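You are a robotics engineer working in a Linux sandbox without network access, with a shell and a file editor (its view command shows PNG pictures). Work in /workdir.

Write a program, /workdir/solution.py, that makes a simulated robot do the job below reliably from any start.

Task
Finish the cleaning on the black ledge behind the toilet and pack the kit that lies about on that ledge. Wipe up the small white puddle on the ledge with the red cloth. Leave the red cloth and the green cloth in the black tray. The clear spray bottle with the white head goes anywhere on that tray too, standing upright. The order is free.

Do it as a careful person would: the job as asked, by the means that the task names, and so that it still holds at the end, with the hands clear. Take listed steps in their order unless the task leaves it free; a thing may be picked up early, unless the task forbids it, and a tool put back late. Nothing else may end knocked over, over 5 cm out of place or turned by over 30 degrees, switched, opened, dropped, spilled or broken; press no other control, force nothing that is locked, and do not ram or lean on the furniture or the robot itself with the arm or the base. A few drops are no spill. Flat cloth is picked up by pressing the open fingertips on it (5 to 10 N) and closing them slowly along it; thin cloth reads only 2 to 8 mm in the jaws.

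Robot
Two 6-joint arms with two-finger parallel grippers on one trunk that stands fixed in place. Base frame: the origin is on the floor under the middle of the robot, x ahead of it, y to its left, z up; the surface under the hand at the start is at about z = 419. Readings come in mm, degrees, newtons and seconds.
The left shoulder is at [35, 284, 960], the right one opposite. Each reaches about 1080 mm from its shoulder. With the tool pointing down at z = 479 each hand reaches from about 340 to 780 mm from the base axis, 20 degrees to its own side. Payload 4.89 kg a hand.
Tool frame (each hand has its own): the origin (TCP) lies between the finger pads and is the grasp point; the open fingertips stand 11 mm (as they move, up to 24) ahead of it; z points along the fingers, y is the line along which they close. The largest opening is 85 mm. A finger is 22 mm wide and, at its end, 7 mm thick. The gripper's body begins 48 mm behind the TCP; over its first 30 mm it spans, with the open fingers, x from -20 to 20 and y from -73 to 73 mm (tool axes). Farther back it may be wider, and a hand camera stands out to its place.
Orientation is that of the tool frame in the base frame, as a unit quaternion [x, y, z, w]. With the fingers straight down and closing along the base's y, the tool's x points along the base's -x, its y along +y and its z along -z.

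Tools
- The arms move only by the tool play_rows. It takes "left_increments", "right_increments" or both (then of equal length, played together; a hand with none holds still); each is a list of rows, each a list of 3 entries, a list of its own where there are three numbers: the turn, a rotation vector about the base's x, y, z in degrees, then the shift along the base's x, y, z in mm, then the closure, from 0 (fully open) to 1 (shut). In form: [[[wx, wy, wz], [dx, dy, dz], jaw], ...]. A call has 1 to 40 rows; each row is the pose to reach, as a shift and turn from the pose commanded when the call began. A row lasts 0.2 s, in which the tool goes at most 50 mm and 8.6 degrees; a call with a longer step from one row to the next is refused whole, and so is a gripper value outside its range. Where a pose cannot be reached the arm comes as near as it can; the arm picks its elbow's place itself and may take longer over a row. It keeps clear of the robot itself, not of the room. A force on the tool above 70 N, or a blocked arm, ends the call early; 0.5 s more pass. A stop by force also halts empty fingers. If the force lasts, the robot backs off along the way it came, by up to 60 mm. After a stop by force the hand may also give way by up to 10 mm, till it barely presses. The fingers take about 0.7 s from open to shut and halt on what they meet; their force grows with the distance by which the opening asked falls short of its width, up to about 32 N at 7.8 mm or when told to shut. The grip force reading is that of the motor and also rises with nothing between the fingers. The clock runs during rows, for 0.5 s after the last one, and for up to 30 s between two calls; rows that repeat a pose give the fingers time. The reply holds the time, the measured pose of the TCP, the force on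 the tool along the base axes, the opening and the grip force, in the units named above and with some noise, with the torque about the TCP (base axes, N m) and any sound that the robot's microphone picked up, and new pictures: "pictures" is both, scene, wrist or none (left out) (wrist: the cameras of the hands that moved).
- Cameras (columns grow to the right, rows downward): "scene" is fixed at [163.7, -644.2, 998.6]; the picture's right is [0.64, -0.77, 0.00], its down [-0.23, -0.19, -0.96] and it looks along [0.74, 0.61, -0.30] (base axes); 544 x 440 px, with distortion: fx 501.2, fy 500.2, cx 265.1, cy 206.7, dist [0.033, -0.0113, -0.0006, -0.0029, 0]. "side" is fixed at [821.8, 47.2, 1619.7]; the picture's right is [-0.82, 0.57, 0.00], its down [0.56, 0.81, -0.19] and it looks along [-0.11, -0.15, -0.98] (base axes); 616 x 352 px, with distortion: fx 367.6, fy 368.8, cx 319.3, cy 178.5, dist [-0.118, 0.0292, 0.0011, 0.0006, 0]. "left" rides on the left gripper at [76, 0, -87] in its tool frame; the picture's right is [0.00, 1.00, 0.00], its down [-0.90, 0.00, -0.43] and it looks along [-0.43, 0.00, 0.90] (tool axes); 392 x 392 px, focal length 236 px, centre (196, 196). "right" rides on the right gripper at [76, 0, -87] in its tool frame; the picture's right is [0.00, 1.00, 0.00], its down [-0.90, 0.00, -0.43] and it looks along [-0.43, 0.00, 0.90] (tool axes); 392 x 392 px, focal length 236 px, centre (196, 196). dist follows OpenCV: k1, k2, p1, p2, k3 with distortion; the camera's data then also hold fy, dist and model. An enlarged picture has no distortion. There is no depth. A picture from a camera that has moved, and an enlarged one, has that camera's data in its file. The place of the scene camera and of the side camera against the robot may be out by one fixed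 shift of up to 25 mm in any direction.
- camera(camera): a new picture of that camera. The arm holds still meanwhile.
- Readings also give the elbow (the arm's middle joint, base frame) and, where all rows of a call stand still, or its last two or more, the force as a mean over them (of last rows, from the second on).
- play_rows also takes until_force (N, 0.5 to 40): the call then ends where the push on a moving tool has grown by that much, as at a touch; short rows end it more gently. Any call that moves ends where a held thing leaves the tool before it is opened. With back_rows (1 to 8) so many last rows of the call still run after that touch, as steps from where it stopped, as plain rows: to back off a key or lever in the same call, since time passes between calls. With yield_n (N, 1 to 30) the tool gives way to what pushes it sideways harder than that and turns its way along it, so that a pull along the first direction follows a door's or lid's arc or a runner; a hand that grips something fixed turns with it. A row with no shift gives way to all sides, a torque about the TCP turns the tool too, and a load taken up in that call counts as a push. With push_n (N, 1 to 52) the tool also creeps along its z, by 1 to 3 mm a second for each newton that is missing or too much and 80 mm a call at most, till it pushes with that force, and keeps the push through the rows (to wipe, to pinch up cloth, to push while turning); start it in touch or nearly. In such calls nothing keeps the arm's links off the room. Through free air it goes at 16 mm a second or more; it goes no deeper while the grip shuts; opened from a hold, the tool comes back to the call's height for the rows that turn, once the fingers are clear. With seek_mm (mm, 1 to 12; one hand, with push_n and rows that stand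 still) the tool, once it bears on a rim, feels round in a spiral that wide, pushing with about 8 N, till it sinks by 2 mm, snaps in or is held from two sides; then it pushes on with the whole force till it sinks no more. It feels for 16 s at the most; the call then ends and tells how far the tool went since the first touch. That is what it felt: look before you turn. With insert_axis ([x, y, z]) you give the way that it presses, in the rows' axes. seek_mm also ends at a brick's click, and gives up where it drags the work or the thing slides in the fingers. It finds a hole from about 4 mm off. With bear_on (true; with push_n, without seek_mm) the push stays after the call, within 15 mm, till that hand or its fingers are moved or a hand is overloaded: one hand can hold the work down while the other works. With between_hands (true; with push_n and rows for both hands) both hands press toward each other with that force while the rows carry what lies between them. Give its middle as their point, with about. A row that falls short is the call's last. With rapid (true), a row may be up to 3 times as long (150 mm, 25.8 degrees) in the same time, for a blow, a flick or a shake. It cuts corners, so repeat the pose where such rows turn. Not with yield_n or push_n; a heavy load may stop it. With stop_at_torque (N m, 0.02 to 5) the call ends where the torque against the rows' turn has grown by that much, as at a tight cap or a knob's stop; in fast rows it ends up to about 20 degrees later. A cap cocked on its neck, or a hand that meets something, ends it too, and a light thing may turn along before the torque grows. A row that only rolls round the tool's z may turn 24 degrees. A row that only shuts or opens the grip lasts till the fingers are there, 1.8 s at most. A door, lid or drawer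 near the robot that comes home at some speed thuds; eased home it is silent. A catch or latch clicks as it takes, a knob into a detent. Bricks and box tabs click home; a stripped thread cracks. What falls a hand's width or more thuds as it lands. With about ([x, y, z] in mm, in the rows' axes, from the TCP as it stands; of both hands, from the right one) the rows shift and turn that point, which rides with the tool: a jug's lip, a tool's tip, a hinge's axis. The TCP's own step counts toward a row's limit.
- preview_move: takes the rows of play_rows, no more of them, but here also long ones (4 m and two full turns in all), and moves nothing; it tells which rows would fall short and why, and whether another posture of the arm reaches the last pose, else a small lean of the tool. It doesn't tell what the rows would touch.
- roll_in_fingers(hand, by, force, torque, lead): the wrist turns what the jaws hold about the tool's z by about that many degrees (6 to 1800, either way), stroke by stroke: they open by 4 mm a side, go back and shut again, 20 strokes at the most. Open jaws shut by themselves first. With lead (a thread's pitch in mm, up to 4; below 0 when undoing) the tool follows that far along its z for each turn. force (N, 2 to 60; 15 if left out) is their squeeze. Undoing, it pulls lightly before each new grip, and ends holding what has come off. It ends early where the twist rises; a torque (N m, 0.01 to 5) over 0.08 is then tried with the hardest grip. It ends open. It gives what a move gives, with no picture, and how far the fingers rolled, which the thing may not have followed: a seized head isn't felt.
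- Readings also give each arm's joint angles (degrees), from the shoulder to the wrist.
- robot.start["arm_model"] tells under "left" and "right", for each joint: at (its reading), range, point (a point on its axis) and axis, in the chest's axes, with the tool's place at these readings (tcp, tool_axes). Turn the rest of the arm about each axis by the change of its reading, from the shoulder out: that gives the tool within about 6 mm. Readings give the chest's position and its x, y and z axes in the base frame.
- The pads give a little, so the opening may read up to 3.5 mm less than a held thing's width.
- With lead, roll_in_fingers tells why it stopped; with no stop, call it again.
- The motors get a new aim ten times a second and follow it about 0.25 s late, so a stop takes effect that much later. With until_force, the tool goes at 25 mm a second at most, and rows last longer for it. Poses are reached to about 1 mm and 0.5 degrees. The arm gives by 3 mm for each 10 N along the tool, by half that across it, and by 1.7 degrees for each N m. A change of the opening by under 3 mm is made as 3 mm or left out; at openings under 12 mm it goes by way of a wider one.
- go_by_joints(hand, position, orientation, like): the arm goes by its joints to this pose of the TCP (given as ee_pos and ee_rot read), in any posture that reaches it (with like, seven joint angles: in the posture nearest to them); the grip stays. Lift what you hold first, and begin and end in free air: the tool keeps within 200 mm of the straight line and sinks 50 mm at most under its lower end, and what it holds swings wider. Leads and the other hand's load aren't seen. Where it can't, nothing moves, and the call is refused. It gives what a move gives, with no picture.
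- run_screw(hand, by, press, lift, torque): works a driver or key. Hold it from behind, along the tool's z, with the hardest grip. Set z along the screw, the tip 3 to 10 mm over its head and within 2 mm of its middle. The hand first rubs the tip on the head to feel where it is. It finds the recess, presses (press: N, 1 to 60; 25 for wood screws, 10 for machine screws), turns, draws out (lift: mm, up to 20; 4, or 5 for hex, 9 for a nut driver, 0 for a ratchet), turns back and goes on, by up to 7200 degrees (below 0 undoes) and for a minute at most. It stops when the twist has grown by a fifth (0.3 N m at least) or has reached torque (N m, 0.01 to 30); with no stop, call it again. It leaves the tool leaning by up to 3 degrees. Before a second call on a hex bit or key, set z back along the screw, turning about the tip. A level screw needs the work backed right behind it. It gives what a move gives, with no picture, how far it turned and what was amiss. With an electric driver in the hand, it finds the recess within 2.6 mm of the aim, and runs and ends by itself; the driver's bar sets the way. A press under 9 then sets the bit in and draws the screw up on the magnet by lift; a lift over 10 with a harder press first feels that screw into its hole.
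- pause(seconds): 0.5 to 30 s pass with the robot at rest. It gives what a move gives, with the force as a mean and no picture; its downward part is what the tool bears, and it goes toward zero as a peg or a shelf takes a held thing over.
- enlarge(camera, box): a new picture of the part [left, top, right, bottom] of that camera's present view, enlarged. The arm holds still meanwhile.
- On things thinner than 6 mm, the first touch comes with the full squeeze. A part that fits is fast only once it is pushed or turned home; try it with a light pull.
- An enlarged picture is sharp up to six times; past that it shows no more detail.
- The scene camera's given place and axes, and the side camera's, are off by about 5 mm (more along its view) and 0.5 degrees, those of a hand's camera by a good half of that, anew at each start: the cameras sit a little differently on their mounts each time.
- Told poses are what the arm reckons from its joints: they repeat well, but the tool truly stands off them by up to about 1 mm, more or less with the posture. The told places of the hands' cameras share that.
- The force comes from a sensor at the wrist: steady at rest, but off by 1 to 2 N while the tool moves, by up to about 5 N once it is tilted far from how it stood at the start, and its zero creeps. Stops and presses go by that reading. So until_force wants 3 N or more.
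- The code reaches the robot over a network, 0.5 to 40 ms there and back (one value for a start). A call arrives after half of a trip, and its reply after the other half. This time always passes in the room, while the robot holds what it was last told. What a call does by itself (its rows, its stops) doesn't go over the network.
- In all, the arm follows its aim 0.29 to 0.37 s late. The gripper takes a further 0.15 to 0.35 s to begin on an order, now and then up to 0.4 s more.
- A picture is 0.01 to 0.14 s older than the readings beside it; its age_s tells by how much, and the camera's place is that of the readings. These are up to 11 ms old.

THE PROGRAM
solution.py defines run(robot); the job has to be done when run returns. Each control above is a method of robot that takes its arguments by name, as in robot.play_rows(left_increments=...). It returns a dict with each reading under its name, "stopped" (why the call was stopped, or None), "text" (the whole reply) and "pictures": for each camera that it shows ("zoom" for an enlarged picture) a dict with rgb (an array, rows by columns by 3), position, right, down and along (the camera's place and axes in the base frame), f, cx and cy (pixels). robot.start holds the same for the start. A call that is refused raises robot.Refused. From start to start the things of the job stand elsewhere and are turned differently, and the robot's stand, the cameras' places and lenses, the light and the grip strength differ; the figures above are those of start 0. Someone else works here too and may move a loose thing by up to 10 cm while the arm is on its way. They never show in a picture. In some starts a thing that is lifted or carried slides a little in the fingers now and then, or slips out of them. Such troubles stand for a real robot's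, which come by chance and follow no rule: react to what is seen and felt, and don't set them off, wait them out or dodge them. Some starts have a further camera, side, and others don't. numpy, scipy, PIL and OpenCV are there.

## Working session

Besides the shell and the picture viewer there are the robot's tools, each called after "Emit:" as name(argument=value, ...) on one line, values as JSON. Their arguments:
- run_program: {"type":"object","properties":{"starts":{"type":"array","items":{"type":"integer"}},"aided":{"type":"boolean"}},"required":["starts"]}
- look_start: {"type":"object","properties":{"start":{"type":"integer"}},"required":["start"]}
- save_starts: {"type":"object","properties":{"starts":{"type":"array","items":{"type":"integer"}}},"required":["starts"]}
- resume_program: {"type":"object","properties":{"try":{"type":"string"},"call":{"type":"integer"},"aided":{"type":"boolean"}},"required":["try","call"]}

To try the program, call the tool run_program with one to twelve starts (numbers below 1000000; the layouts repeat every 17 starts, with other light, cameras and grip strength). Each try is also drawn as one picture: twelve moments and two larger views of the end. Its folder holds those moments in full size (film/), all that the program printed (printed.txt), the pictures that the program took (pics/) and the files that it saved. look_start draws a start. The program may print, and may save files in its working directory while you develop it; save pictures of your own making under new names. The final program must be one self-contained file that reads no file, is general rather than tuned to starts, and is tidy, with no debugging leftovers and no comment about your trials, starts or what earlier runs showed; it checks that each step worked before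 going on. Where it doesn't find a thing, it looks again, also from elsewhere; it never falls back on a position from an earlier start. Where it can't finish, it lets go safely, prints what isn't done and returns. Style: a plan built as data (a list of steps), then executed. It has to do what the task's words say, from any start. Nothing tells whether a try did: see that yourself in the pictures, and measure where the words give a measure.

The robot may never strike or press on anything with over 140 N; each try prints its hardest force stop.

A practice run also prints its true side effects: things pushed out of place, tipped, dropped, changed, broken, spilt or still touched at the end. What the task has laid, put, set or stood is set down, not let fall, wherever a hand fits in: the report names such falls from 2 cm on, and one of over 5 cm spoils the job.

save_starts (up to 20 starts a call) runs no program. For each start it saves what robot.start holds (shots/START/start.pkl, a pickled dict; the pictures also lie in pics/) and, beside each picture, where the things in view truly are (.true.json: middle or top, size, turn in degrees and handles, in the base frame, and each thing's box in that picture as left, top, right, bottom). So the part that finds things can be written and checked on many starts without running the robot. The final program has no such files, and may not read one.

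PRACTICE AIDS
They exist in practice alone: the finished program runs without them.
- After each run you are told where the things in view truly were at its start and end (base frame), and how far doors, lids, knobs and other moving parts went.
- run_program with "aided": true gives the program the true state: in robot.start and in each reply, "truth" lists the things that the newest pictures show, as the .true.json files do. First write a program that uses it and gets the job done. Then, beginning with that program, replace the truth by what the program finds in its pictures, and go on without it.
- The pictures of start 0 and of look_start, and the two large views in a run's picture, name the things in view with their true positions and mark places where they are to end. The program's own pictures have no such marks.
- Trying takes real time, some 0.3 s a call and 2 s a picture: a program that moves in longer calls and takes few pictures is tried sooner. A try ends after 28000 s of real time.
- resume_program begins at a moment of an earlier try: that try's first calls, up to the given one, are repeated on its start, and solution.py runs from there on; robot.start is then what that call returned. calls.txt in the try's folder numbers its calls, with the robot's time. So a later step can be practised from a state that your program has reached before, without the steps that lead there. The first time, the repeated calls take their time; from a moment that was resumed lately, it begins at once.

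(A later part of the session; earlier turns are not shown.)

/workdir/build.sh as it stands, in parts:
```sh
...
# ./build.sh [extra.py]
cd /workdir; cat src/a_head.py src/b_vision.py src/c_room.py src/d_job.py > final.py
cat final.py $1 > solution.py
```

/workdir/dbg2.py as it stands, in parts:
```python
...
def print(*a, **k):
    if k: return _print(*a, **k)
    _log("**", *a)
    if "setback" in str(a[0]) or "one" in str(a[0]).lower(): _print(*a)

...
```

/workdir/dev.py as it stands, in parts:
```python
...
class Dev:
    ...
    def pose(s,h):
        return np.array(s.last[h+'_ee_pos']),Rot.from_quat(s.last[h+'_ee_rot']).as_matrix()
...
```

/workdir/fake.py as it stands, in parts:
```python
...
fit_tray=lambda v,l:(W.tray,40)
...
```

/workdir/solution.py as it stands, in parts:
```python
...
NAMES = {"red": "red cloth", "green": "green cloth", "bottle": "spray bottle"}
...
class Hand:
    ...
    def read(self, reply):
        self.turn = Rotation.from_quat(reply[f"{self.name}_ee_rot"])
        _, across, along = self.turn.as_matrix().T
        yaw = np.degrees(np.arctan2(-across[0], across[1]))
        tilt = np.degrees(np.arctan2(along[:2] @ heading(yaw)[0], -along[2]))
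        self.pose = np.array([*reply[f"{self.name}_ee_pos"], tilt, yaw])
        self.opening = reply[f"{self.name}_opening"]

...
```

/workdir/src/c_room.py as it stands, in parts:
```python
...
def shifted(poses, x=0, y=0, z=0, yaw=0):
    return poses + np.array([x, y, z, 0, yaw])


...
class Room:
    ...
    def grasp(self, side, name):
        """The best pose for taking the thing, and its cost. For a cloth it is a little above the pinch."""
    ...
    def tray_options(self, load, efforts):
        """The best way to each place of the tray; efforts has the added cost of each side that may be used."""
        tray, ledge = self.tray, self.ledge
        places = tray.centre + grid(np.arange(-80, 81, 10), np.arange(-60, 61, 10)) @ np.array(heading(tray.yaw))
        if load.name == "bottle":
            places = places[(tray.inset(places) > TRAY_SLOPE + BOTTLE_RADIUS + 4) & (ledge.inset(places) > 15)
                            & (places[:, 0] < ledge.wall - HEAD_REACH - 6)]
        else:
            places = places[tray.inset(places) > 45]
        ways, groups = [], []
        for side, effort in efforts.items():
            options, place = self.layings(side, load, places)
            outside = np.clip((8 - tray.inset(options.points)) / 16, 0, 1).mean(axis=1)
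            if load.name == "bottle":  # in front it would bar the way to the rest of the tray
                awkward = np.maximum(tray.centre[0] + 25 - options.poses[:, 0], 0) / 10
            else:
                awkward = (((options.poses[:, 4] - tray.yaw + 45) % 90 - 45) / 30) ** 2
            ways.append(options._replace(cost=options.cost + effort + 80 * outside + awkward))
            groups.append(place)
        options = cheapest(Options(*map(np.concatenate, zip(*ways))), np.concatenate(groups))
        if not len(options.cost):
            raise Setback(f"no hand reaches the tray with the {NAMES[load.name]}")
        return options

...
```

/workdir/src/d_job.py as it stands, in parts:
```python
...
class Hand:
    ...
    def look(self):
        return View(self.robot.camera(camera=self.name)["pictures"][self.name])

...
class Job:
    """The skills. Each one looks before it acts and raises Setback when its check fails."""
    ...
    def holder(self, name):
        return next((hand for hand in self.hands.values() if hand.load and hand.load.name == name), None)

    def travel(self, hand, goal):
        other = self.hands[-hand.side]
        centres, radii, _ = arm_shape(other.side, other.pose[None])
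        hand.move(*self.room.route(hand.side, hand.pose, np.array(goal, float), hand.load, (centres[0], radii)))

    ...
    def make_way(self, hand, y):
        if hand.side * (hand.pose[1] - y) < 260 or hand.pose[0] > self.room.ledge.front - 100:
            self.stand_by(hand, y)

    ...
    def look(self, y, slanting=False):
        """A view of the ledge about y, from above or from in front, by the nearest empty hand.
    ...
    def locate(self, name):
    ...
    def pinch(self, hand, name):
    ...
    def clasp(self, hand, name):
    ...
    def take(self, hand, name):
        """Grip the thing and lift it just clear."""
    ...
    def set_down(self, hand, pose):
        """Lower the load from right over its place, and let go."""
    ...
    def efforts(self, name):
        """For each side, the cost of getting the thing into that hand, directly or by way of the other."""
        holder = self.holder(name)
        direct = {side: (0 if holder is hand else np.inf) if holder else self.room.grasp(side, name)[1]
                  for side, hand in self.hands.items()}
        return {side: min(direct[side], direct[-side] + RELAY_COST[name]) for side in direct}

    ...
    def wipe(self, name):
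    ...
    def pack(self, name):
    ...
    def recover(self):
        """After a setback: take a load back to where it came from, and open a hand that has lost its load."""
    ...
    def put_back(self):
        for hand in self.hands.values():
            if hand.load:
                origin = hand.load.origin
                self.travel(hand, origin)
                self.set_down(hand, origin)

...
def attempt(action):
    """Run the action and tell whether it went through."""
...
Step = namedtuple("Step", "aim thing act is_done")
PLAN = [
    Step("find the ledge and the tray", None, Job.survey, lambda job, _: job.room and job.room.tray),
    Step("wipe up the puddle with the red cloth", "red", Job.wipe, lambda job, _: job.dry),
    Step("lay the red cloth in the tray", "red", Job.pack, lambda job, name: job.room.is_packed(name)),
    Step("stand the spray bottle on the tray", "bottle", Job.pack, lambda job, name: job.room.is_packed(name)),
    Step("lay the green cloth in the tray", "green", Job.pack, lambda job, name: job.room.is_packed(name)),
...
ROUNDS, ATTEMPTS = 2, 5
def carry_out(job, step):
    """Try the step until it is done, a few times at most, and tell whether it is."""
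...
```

```bash
cd /workdir; cat > lint.py <<'E'
import ast,re,collections
s=open('solution.py').read(); t=ast.parse(s)
names=[n.name for n in ast.walk(t) if isinstance(n,(ast.FunctionDef,ast.ClassDef))]+[x.id for n in t.body if isinstance(n,ast.Assign) for tg in n.targets for x in ast.walk(tg) if isinstance(x,ast.Name)]+[a.asname or a.name for n in t.body if isinstance(n,(ast.Import,ast.ImportFrom)) for a in n.names]
print([n for n in names if len(re.findall(r'\b'+n+r'\b',s))<2])
for f in ast.walk(t):
    if isinstance(f,ast.FunctionDef):
        st={n.id for n in ast.walk(f) if isinstance(n,ast.Name) and isinstance(n.ctx,ast.Store)}|{a.arg for a in f.args.args}; ld={n.id for n in ast.walk(f) if isinstance(n,ast.Name) and isinstance(n.ctx,ast.Load)}
        if st-ld-{'_','self'}: print(f.name,st-ld-{'_','self'})
E
python3 lint.py; sed -n '/^# -* moving/,$p' solution.py
```

```text
[]
# ---------------------------------------------------------------- moving

class Hand:
    """One arm with its gripper, its camera and what it holds."""

    def __init__(self, robot, side):
        self.robot, self.side, self.name = robot, side, "left" if side > 0 else "right"
        self.jaw, self.load = 0.0, None
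        self.read(robot.start)

    def read(self, reply):
        self.turn = Rotation.from_quat(reply[f"{self.name}_ee_rot"])
        _, across, along = self.turn.as_matrix().T
        yaw = np.degrees(np.arctan2(-across[0], across[1]))
        tilt = np.degrees(np.arctan2(along[:2] @ heading(yaw)[0], -along[2]))
        self.pose = np.array([*reply[f"{self.name}_ee_pos"], tilt, yaw])
        self.opening = reply[f"{self.name}_opening"]

    def look(self):
        return View(self.robot.camera(camera=self.name)["pictures"][self.name])

    def play(self, rows, **options):
        """Play the rows; returns why they were cut short, if they were."""
        try:
            reply = self.robot.play_rows(**{f"{self.name}_increments": rows}, pictures="none", **options)
        except self.robot.Refused as refusal:
            raise Setback(f"a move was refused: {refusal}") from refusal
        self.read(reply)
        return reply["stopped"]

    def rows_to(self, poses):
        turns = Rotation.from_matrix(tool_axes(poses).transpose(0, 2, 1)) * self.turn.inv()
        return [[turn.tolist(), (pose[:3] - self.pose[:3]).tolist(), self.jaw]
                for turn, pose in zip(turns.as_rotvec(degrees=True), poses)]

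    def has_grip(self):
        return self.opening > (30 if self.load.name == "bottle" else 1.5)

    def still_holds(self):
        """Whether there is a load in the fingers, once they have had time to close on nothing."""
        if self.load:
            self.grip(1.0, 4)
        return bool(self.load) and self.has_grip()

    def move(self, *waypoints, step=46, **options):
        """Go through the waypoints, by at most one step in a row."""
        poses = np.vstack([densify([self.pose, *waypoints], step, 7.5), waypoints[-1]])
        for part in np.array_split(poses, -(-len(poses) // 40)):
            stopped = self.play(self.rows_to(part), **options)
            if self.load and not self.has_grip():
                raise Setback(f"the {NAMES[self.load.name]} slipped out of the fingers")
            if stopped:
                raise Setback(f"the {self.name} hand was stopped: {stopped}")
        if np.linalg.norm((self.pose - waypoints[-1])[:2]) > 10:
            raise Setback(f"the {self.name} hand fell short of its aim")

    def feel_down(self, depth, force):
        """Sink slowly by at most depth; tells whether something was met."""
        return bool(self.play(self.rows_to(densify([self.pose, shifted(self.pose, z=-depth)], 5)), until_force=force))

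    def grip(self, jaw, rows=1, **options):
        jaws, self.jaw = np.linspace(self.jaw, jaw, rows + 1)[1:], jaw
        self.play([[[0, 0, 0], [0, 0, 0], float(value)] for value in jaws], **options)


def pressing(force):
    return {"push_n": force, "insert_axis": [0, 0, -1]}


# ---------------------------------------------------------------- the work

RELAY_COST = {"red": 3.5, "green": 3.5, "bottle": 7.0}  # of passing a thing to the other hand by way of the ledge
WIPE_STROKES = [(0, 1), (1, 1), (1, 0), (-1, 0), (-1, 1), (0, 0)]  # the lane, and which end of it


class Job:
    """The skills. Each one looks before it acts and raises Setback when its check fails."""

    def __init__(self, robot):
        self.hands = {side: Hand(robot, side) for side in (1, -1)}
        self.room = None
        self.glimpse = None  # the tray as it last looked from the side
        self.wipes, self.dry = 0, False

    def holder(self, name):
        return next((hand for hand in self.hands.values() if hand.load and hand.load.name == name), None)

    def travel(self, hand, goal):
        other = self.hands[-hand.side]
        centres, radii, _ = arm_shape(other.side, other.pose[None])
        hand.move(*self.room.route(hand.side, hand.pose, np.array(goal, float), hand.load, (centres[0], radii)))

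    def stand_by(self, hand, y):
        """Draw an empty hand back to its own side, out of the other's way to work at y, and facing it."""
        ledge = self.room.ledge
        y = hand.side * max(hand.side * y, hand.side * self.hands[-hand.side].pose[1])
        aside = np.clip(y + 250, 200, ledge.left + 140) if hand.side > 0 else np.clip(y - 280, ledge.right + 120, -120)
        back = 180 + np.clip(250 - hand.side * (aside - y), 0, 100)
        goal = np.array([ledge.front - back, aside, ledge.top + 270, 28, -28 * hand.side])
        if not hand.load and np.abs(hand.pose - goal).max() > 20:
            self.travel(hand, goal)

    def make_way(self, hand, y):
        if hand.side * (hand.pose[1] - y) < 260 or hand.pose[0] > self.room.ledge.front - 100:
            self.stand_by(hand, y)

    # -------- finding

    def look(self, y, slanting=False):
        """A view of the ledge about y, from above or from in front, by the nearest empty hand.

        If the other hand bars the view with its load, it puts that back first.
        """
        ledge = self.room.ledge
        hand = max((hand for hand in self.hands.values() if not hand.load), key=lambda hand: hand.side * y)
        other = self.hands[-hand.side]
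        if other.load:
            nearest = hand.side * max(hand.side * y, hand.side * other.pose[1] + 230, -50)
            if abs(nearest - y) > 150:
                self.put_back()
                return self.look(y, slanting)
            y = nearest
        self.make_way(other, y)
        y = np.clip(y, ledge.right + 60, ledge.left + 60)
        self.travel(hand, (ledge.front - 200, y, ledge.top + 270, 30, 0) if slanting
                    else (ledge.front - 10, y, ledge.top + 250, 10, 0))
        return hand.look()

    def viewpoints(self, *first):
        """Where to look: first where the thing is expected, then all along the ledge."""
        return [*first, *np.linspace(self.room.ledge.left - 90, self.room.ledge.right + 90, 4)]

    def locate_ledge(self):
        for hand in self.hands.values():
            hand.move(shifted(hand.pose, x=min(0, 560 - hand.pose[0])), np.array([560, 300 * hand.side, 870, 30, 0]))
        for side, y, tilt in ((-1, -250, 30), (-1, -170, 36), (-1, -380, 24), (1, 170, 30)):
            hand, views = self.hands[side], []
            for shift in (90, -90):
                hand.move(np.array([560, y + side * shift, 870, tilt, 0]))
                views.append(hand.look())
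            ledge = find_ledge(views)
            if ledge:
                self.room = Room(ledge)
                return
            hand.move(np.array([560, 300 * side, 870, 30, 0]))
        raise Setback("the ledge with the red cloth was not found")

    def locate_tray(self):
        room = self.room
        for y in self.viewpoints(*room.tray.centre[1:] if room.tray else []):
            view = self.look(y)
            tray, score = fit_tray(view, room.ledge)
            if score > 15 and abs(tray.centre[1] - y) > 60:
                tray, score = fit_tray(self.look(tray.centre[1]), room.ledge)
            if score > 24:
                room.tray = tray
                return
            if score > 15 and room.tray and np.linalg.norm(tray.centre - room.tray.centre) < 10:
                return  # partly hidden, but where it was
        raise Setback("the tray was not found")

    def locate(self, name):
        room, known = self.room, self.room.things.get(name)
        expected = [] if known is None else [(known if name == "bottle" else known.centre)[1]]
        for y in self.viewpoints(*expected) if expected else self.viewpoints()[::-1]:
            if name == "bottle":
                thing = find_bottle([self.look(y, slanting=True)], room.ledge, room.tray)
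                if thing is not None and expected and np.linalg.norm(thing - known) < 15:
                    thing = known
            else:
                thing, whole = room.see_cloth(self.look(y), name)
                if thing and (not whole or abs(thing.centre[1] - y) > 70):
                    thing, _ = room.see_cloth(self.look(thing.centre[1]), name)
            if thing is not None:
                room.things[name] = thing
                return
        if not room.is_covered(name):
            room.things.pop(name, None)
            raise Setback(f"the {NAMES[name]} was not found{' standing' * (name == 'bottle')} on the ledge or the tray")

    def locate_puddle(self):
        room = self.room
        for y in self.viewpoints((room.things["red"].centre[1] + room.tray.centre[1]) / 2):
            puddle = find_puddle(self.look(y), room.ledge)
            if puddle:
                room.puddle = puddle
                return
        raise Setback("the puddle was not found")

    def survey(self, _):
        if not self.room:
            self.locate_ledge()
        self.locate_tray()
        for name in ("green", "bottle", "red"):
            self.locate(name)

    # -------- taking and putting

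    def grasp_pose(self, hand, name):
        pose, cost = self.room.grasp(hand.side, name)
        if np.isinf(cost):
            raise Setback(f"the {hand.name} hand can't get at the {NAMES[name]}")
        return pose

    def pinch(self, hand, name):
        room, pose = self.room, self.grasp_pose(hand, name)
        self.travel(hand, shifted(pose, x=-20, z=70))
        seen, _ = room.see_cloth(hand.look(), name)
        if seen is None or np.linalg.norm(seen.anchor - room.things[name].anchor) > 18:
            raise Setback(f"the {NAMES[name]} is no longer where it was")
        hand.move(shifted(pose, z=40), shifted(pose, z=5), step=25)
        if not hand.feel_down(60, 6):
            raise Setback(f"nothing was felt where the {NAMES[name]} should be")
        hand.grip(1.0, 11, **pressing(8))
        room.flat_sizes.setdefault(name, room.things[name].half_size(pose[4]))
        return pose

    def clasp(self, hand, name):
        room, views = self.room, []
        for turns, distance in (((-30, 30), 150), ((0,), 110)):
            pose = self.grasp_pose(hand, name)
            looks = backed([shifted(pose, yaw=turn) for turn in turns], distance)
            self.travel(hand, looks[room.clearance(hand.side, looks).argmax()])
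            views.append(hand.look())
            before, foot = room.things[name], find_bottle(views[-1:], room.ledge, room.tray, pose)
            if foot is None:
                raise Setback("the bottle is no longer where it was")
            room.things[name] = foot
        if np.linalg.norm(foot - before) > 14:
            raise Setback("the bottle is no longer where it was")
        foot = find_bottle(views, room.ledge, room.tray, pose)
        if foot is not None:
            room.things[name] = foot
        pose = self.grasp_pose(hand, name)
        hand.move(backed(pose, 70), pose, step=20)
        hand.grip(1.0, 6)
        return pose

    def take(self, hand, name):
        """Grip the thing and lift it just clear."""
        room, other = self.room, self.hands[-hand.side]
        self.make_way(other, self.grasp_pose(hand, name)[1])
        pose = self.clasp(hand, name) if name == "bottle" else self.pinch(hand, name)
        hand.load = room.load_at(name, pose)
        del room.things[name]
        if not hand.has_grip():
            raise Setback(f"the fingers closed without the {NAMES[name]}")
        hand.move(np.array([*pose[:2], room.floor(pose) + hand.load.hang + 12, *pose[3:]]), step=20)

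    def release(self, hand):
        """Open the fingers and draw them away, noting where the load should now be."""
        room, load, hand.load = self.room, hand.load, None
        points = footprint(hand.pose[None], load.shape)[0]
        if load.name == "bottle":
            room.things[load.name] = at_height(points[0], room.floor(points[0]))
            hand.grip(0.0, 5)
            hand.move(backed(hand.pose, 110), step=25)
        else:
            room.things[load.name] = Patch(points)
            hand.grip(0.5, 4)
            hand.move(shifted(hand.pose, x=-20, z=70), step=20)
            hand.grip(0.0)

    def set_down(self, hand, pose):
        """Lower the load from right over its place, and let go."""
        if hand.load.name == "bottle":
            if not hand.feel_down(hand.pose[2] - pose[2] + 15, 4):
                raise Setback("nothing was felt under the bottle")
        else:
            hand.move(shifted(pose, z=30), step=15)
            hand.feel_down(30, 3)
        self.release(hand)

    def efforts(self, name):
        """For each side, the cost of getting the thing into that hand, directly or by way of the other."""
        holder = self.holder(name)
        direct = {side: (0 if holder is hand else np.inf) if holder else self.room.grasp(side, name)[1]
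                  for side, hand in self.hands.items()}
        return {side: min(direct[side], direct[-side] + RELAY_COST[name]) for side in direct}

    def hold_with(self, hand, name):
        """Get the thing into this hand, by way of the ledge if only the other one has it or reaches it."""
        room, other = self.room, self.hands[-hand.side]
        if self.holder(name) is hand:
            return
        if not self.holder(name) and room.grasp(hand.side, name)[1] > self.efforts(name)[hand.side]:
            self.take(other, name)
        if self.holder(name):
            pose = room.relay(other.side, other.load)
            self.make_way(hand, pose[1])
            self.travel(other, pose)
            self.set_down(other, pose)
            self.locate(name)
        self.take(hand, name)

    # -------- the steps

    def wipe(self, name):
        room = self.room
        if not self.holder(name):
            self.locate(name)
        if not room.puddle:
            self.locate_puddle()
        plans = {side: room.wiping(side) for side in self.hands}
        efforts = self.efforts(name)
        side = min(plans, key=lambda side: plans[side][1] + efforts[side] * 2 * (self.wipes == 0))
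        hand, ends = self.hands[side], plans[side][0]
        if ends is None:
            raise Setback("there is no room to wipe the puddle")
        self.hold_with(hand, name)
        self.make_way(self.hands[-side], room.puddle.centre[1])
        self.travel(hand, ends[0])
        hand.move(ends[0], step=20)
        if not hand.feel_down(45, 4):
            raise Setback("the ledge was not felt under the cloth")
        ends[:, 2] = hand.pose[2]
        hand.move(*[shifted(ends[end], x=lane * WIPE_SHIFT) for lane, end in WIPE_STROKES], step=12, **pressing(6))
        self.wipes += 1
        hand.move(shifted(hand.pose, z=hand.load.hang), step=20)
        self.travel(hand, hand.load.origin)
        self.dry = liquid_left(self.look(room.puddle.centre[1]), room.ledge, room.puddle) < 25
        if not self.dry:
            raise Setback("some of the puddle is left")

    def check_tray(self, hand):
        """Make sure, with this hand's camera, that the tray has stayed in its place."""
        self.stand_by(hand, self.room.tray.centre[1])
        view, known, before = hand.look(), self.room.tray, self.glimpse
        self.glimpse, score = fit_tray(view, self.room.ledge)
        stayed = tray_scores(view, self.room.ledge, grid(*known.centre[:, None] + [-8, 0, 8], [known.yaw]), 4).max()
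        # What was glimpsed from the side before has been checked from above since.
        is_new = all(np.linalg.norm(self.glimpse.centre - tray.centre) > 20 for tray in (known, before) if tray)
        if is_new and score > stayed + 5:
            raise Setback("the tray is no longer where it was")

    def pack(self, name):
        room = self.room
        self.locate_tray()
        if not self.holder(name):
            self.locate(name)
            if room.is_packed(name):
                return
        loads = {other: (self.holder(other).load if self.holder(other) else room.expected_load(other),
                         self.efforts(other))
                 for other in NAMES if self.holder(other) or other in room.things and not room.is_packed(other)}
        side, _ = room.packing(name, loads)
        hand, other = self.hands[side], self.hands[-side]
        self.hold_with(hand, name)
        _, pose = room.packing(name, {**loads, name: (hand.load, {side: 0})})
        self.make_way(other, pose[1])
        self.travel(hand, pose)
        self.check_tray(other)
        self.set_down(hand, pose)
        self.locate_tray()
        self.locate(name)
        if not room.is_packed(name):
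            raise Setback(f"the {NAMES[name]} did not end up within the tray")

    def review(self):
        """Look at everything once more, since things may have been moved meanwhile."""
        for look_again in [self.locate_tray] + [partial(self.locate, name) for name in NAMES]:
            attempt(look_again)

    def recover(self):
        """After a setback: take a load back to where it came from, and open a hand that has lost its load."""
        for hand in self.hands.values():
            if hand.still_holds():
                attempt(partial(self.travel, hand, hand.load.origin))
            if hand.load and not hand.still_holds():
                self.release(hand)
            elif hand.jaw and not hand.load:
                hand.grip(0.0)

    def put_back(self):
        for hand in self.hands.values():
            if hand.load:
                origin = hand.load.origin
                self.travel(hand, origin)
                self.set_down(hand, origin)

    def withdraw(self):
        for hand in self.hands.values():
            self.stand_by(hand, 0)


def attempt(action):
    """Run the action and tell whether it went through."""
    try:
        action()
        return True
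    except Setback as setback:
        print(f"  setback: {setback}")
        return False


Step = namedtuple("Step", "aim thing act is_done")

PLAN = [
    Step("find the ledge and the tray", None, Job.survey, lambda job, _: job.room and job.room.tray),
    Step("wipe up the puddle with the red cloth", "red", Job.wipe, lambda job, _: job.dry),
    Step("lay the red cloth in the tray", "red", Job.pack, lambda job, name: job.room.is_packed(name)),
    Step("stand the spray bottle on the tray", "bottle", Job.pack, lambda job, name: job.room.is_packed(name)),
    Step("lay the green cloth in the tray", "green", Job.pack, lambda job, name: job.room.is_packed(name)),
]
ROUNDS, ATTEMPTS = 2, 5


def carry_out(job, step):
    """Try the step until it is done, a few times at most, and tell whether it is."""
    for _ in range(ATTEMPTS):
        if step.is_done(job, step.thing):
            return True
        print(step.aim)
        if not attempt(partial(step.act, job, step.thing)):
            attempt(job.recover)
    attempt(job.put_back)
    return step.is_done(job, step.thing)


def run(robot):
    job, (survey, *work) = Job(robot), PLAN
    undone = PLAN
    if carry_out(job, survey):
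        for _ in range(ROUNDS):
            for step in work:
                carry_out(job, step)
            job.review()
            undone = [step for step in work if not step.is_done(job, step.thing)]
            if not undone:
                break
        attempt(job.put_back)
        attempt(job.withdraw)
    print("NOT DONE: " + "; ".join(step.aim for step in undone) if undone else "All done.")
```

```bash
cd /workdir; python3 - <<'E'
def edit(p,pairs):
    s=open(p).read()
    for a,b in pairs:
        assert s.count(a)==1,(s.count(a),a); s=s.replace(a,b)
    open(p,'w').write(s)
edit('src/c_room.py',[('''            ways.append(options._replace(cost=options.cost + effort + 80 * outside + awkward))
''','''            # A thing that can't be got at yet needs its room in the tray all the same.
            ways.append(options._replace(cost=options.cost + min(effort, 50) + 80 * outside + awkward))
''')])
edit('src/d_job.py',[('''        for name in ("green", "bottle", "red"):
            self.locate(name)
''','''        for name in ("green", "bottle", "red"):
            if name not in self.room.things:
                attempt(partial(self.locate, name))
'''),
('''        if not self.holder(name) and room.grasp(hand.side, name)[1] > self.efforts(name)[hand.side]:
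            self.take(other, name)
''','''        if not self.holder(name):
            self.put_back()
            if room.grasp(hand.side, name)[1] > self.efforts(name)[hand.side]:
                self.take(other, name)
'''),
('''        for hand in self.hands.values():
            if hand.load:
                origin = hand.load.origin
                self.travel(hand, origin)
                self.set_down(hand, origin)
''','''        """Set down whatever is held: where it came from or, if the way there is barred, where it is."""
        self.recover()
        for hand in self.hands.values():
            if hand.load:
                self.set_down(hand, shifted(hand.pose, z=hand.load.origin[2] - hand.pose[2]))
'''),
('''        """After a setback: take a load back to where it came from, and open a hand that has lost its load."""''',
 '''        """Take a load back to where it came from, and open a hand that has lost its load."""'''),
('''        # What was glimpsed from the side before has been checked from above since.
''','''        # A fit from the side can be off; if it is the same as last time, the look from above since then counts.
'''),
('''    Step("find the ledge and the tray", None, Job.survey, lambda job, _: job.room and job.room.tray),
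''','''    Step("find the ledge and the kit", None, Job.survey, lambda job, _: job.room and set(job.room.things) == set(NAMES)),
'''),
('''    """Try the step until it is done, a few times at most, and tell whether it is."""
    for _ in range(ATTEMPTS):
        if step.is_done(job, step.thing):
            return True
        print(step.aim)
        if not attempt(partial(step.act, job, step.thing)):
            attempt(job.recover)
    attempt(job.put_back)
    return step.is_done(job, step.thing)
''','''    """Try the step until it is done, a few times at most."""
    for _ in range(ATTEMPTS):
        if step.is_done(job, step.thing):
            return
        print(step.aim)
        if not attempt(partial(step.act, job, step.thing)):
            attempt(job.recover)
    attempt(job.put_back)
'''),
('''    undone = PLAN
    if carry_out(job, survey):
''','''    carry_out(job, survey)
    undone = PLAN
    if job.room and job.room.tray:
'''),
('''            view = self.look(y)
            tray, score = fit_tray(view, room.ledge)
''','''            tray, score = fit_tray(self.look(y), room.ledge)
'''),
('''    def make_way(self, hand, y):
''','''    def make_way(self, hand, y):
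        """Stand by, unless the hand is well clear of work at y already."""
'''),
('''    def locate(self, name):
''','''    def locate(self, name):
        """Find a cloth or the bottle anew."""
'''),
('''    def pinch(self, hand, name):
''','''    def pinch(self, hand, name):
        """Press the open fingertips on the cloth and close them slowly; returns the pose."""
'''),
('''    def clasp(self, hand, name):
''','''    def clasp(self, hand, name):
        """Measure the bottle from two sides, then grip its body from in front; returns the pose."""
'''),
('''    def wipe(self, name):
''','''    def wipe(self, name):
        """Rub the cloth to and fro over the puddle, then look whether the ledge is black there."""
'''),
('''    def pack(self, name):
''','''    def pack(self, name):
        """Put the thing in the tray, leaving room for the rest, then look whether it is within the rim."""
'''),
('''lambda job, _: job.room and set(job.room.things) == set(NAMES)),''','''Job.knows_all),'''),
('''    # -------- taking and putting
''','''    def knows_all(self, _):
        return self.room is not None and set(self.room.things) == set(NAMES)

    # -------- taking and putting
'''),
])
E
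./build.sh; python3 lint.py; awk 'length>120' solution.py; Q=1 python3 fake.py; export OMP_NUM_THREADS=1; for i in 0 1; do timeout 450 python3 fuzz.py $((400+i*60)) $((460+i*60)) > /tmp/fz$i.txt 2>&1 & done; wait; cat /tmp/fz[01].txt | cut -c1-420; tail -48 solution.py
```

```text
[]
mean/max outside red, green, overlap, 10*extra puts [0.3, 0.8, 23.3, 11.9] [ 3.  4. 43. 30.]
447 lay 7 True ['SLIP red [ 858. -169.]', 'MOVED tray [-47. -29.]'] [('some of the puddle is left', 2), ('the red cloth slipped out of the fingers', 1)]
Counter({(True, True): 60})
472 lay 4 True ['MOVED bottle [25. 59.]'] [('some of the puddle is left', 3)]
Counter({(True, True): 60})
def attempt(action):
    """Run the action and tell whether it went through."""
    try:
        action()
        return True
    except Setback as setback:
        print(f"  setback: {setback}")
        return False


Step = namedtuple("Step", "aim thing act is_done")

PLAN = [
    Step("find the ledge and the kit", None, Job.survey, Job.knows_all),
    Step("wipe up the puddle with the red cloth", "red", Job.wipe, lambda job, _: job.dry),
    Step("lay the red cloth in the tray", "red", Job.pack, lambda job, name: job.room.is_packed(name)),
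    Step("stand the spray bottle on the tray", "bottle", Job.pack, lambda job, name: job.room.is_packed(name)),
    Step("lay the green cloth in the tray", "green", Job.pack, lambda job, name: job.room.is_packed(name)),
]
ROUNDS, ATTEMPTS = 2, 5


def carry_out(job, step):
    """Try the step until it is done, a few times at most."""
    for _ in range(ATTEMPTS):
        if step.is_done(job, step.thing):
            return
        print(step.aim)
        if not attempt(partial(step.act, job, step.thing)):
            attempt(job.recover)
    attempt(job.put_back)


def run(robot):
    job, (survey, *work) = Job(robot), PLAN
    carry_out(job, survey)
    undone = PLAN
    if job.room and job.room.tray:
        for _ in range(ROUNDS):
            for step in work:
                carry_out(job, step)
            job.review()
            undone = [step for step in work if not step.is_done(job, step.thing)]
            if not undone:
                break
        attempt(job.put_back)
        attempt(job.withdraw)
    print("NOT DONE: " + "; ".join(step.aim for step in undone) if undone else "All done.")
```

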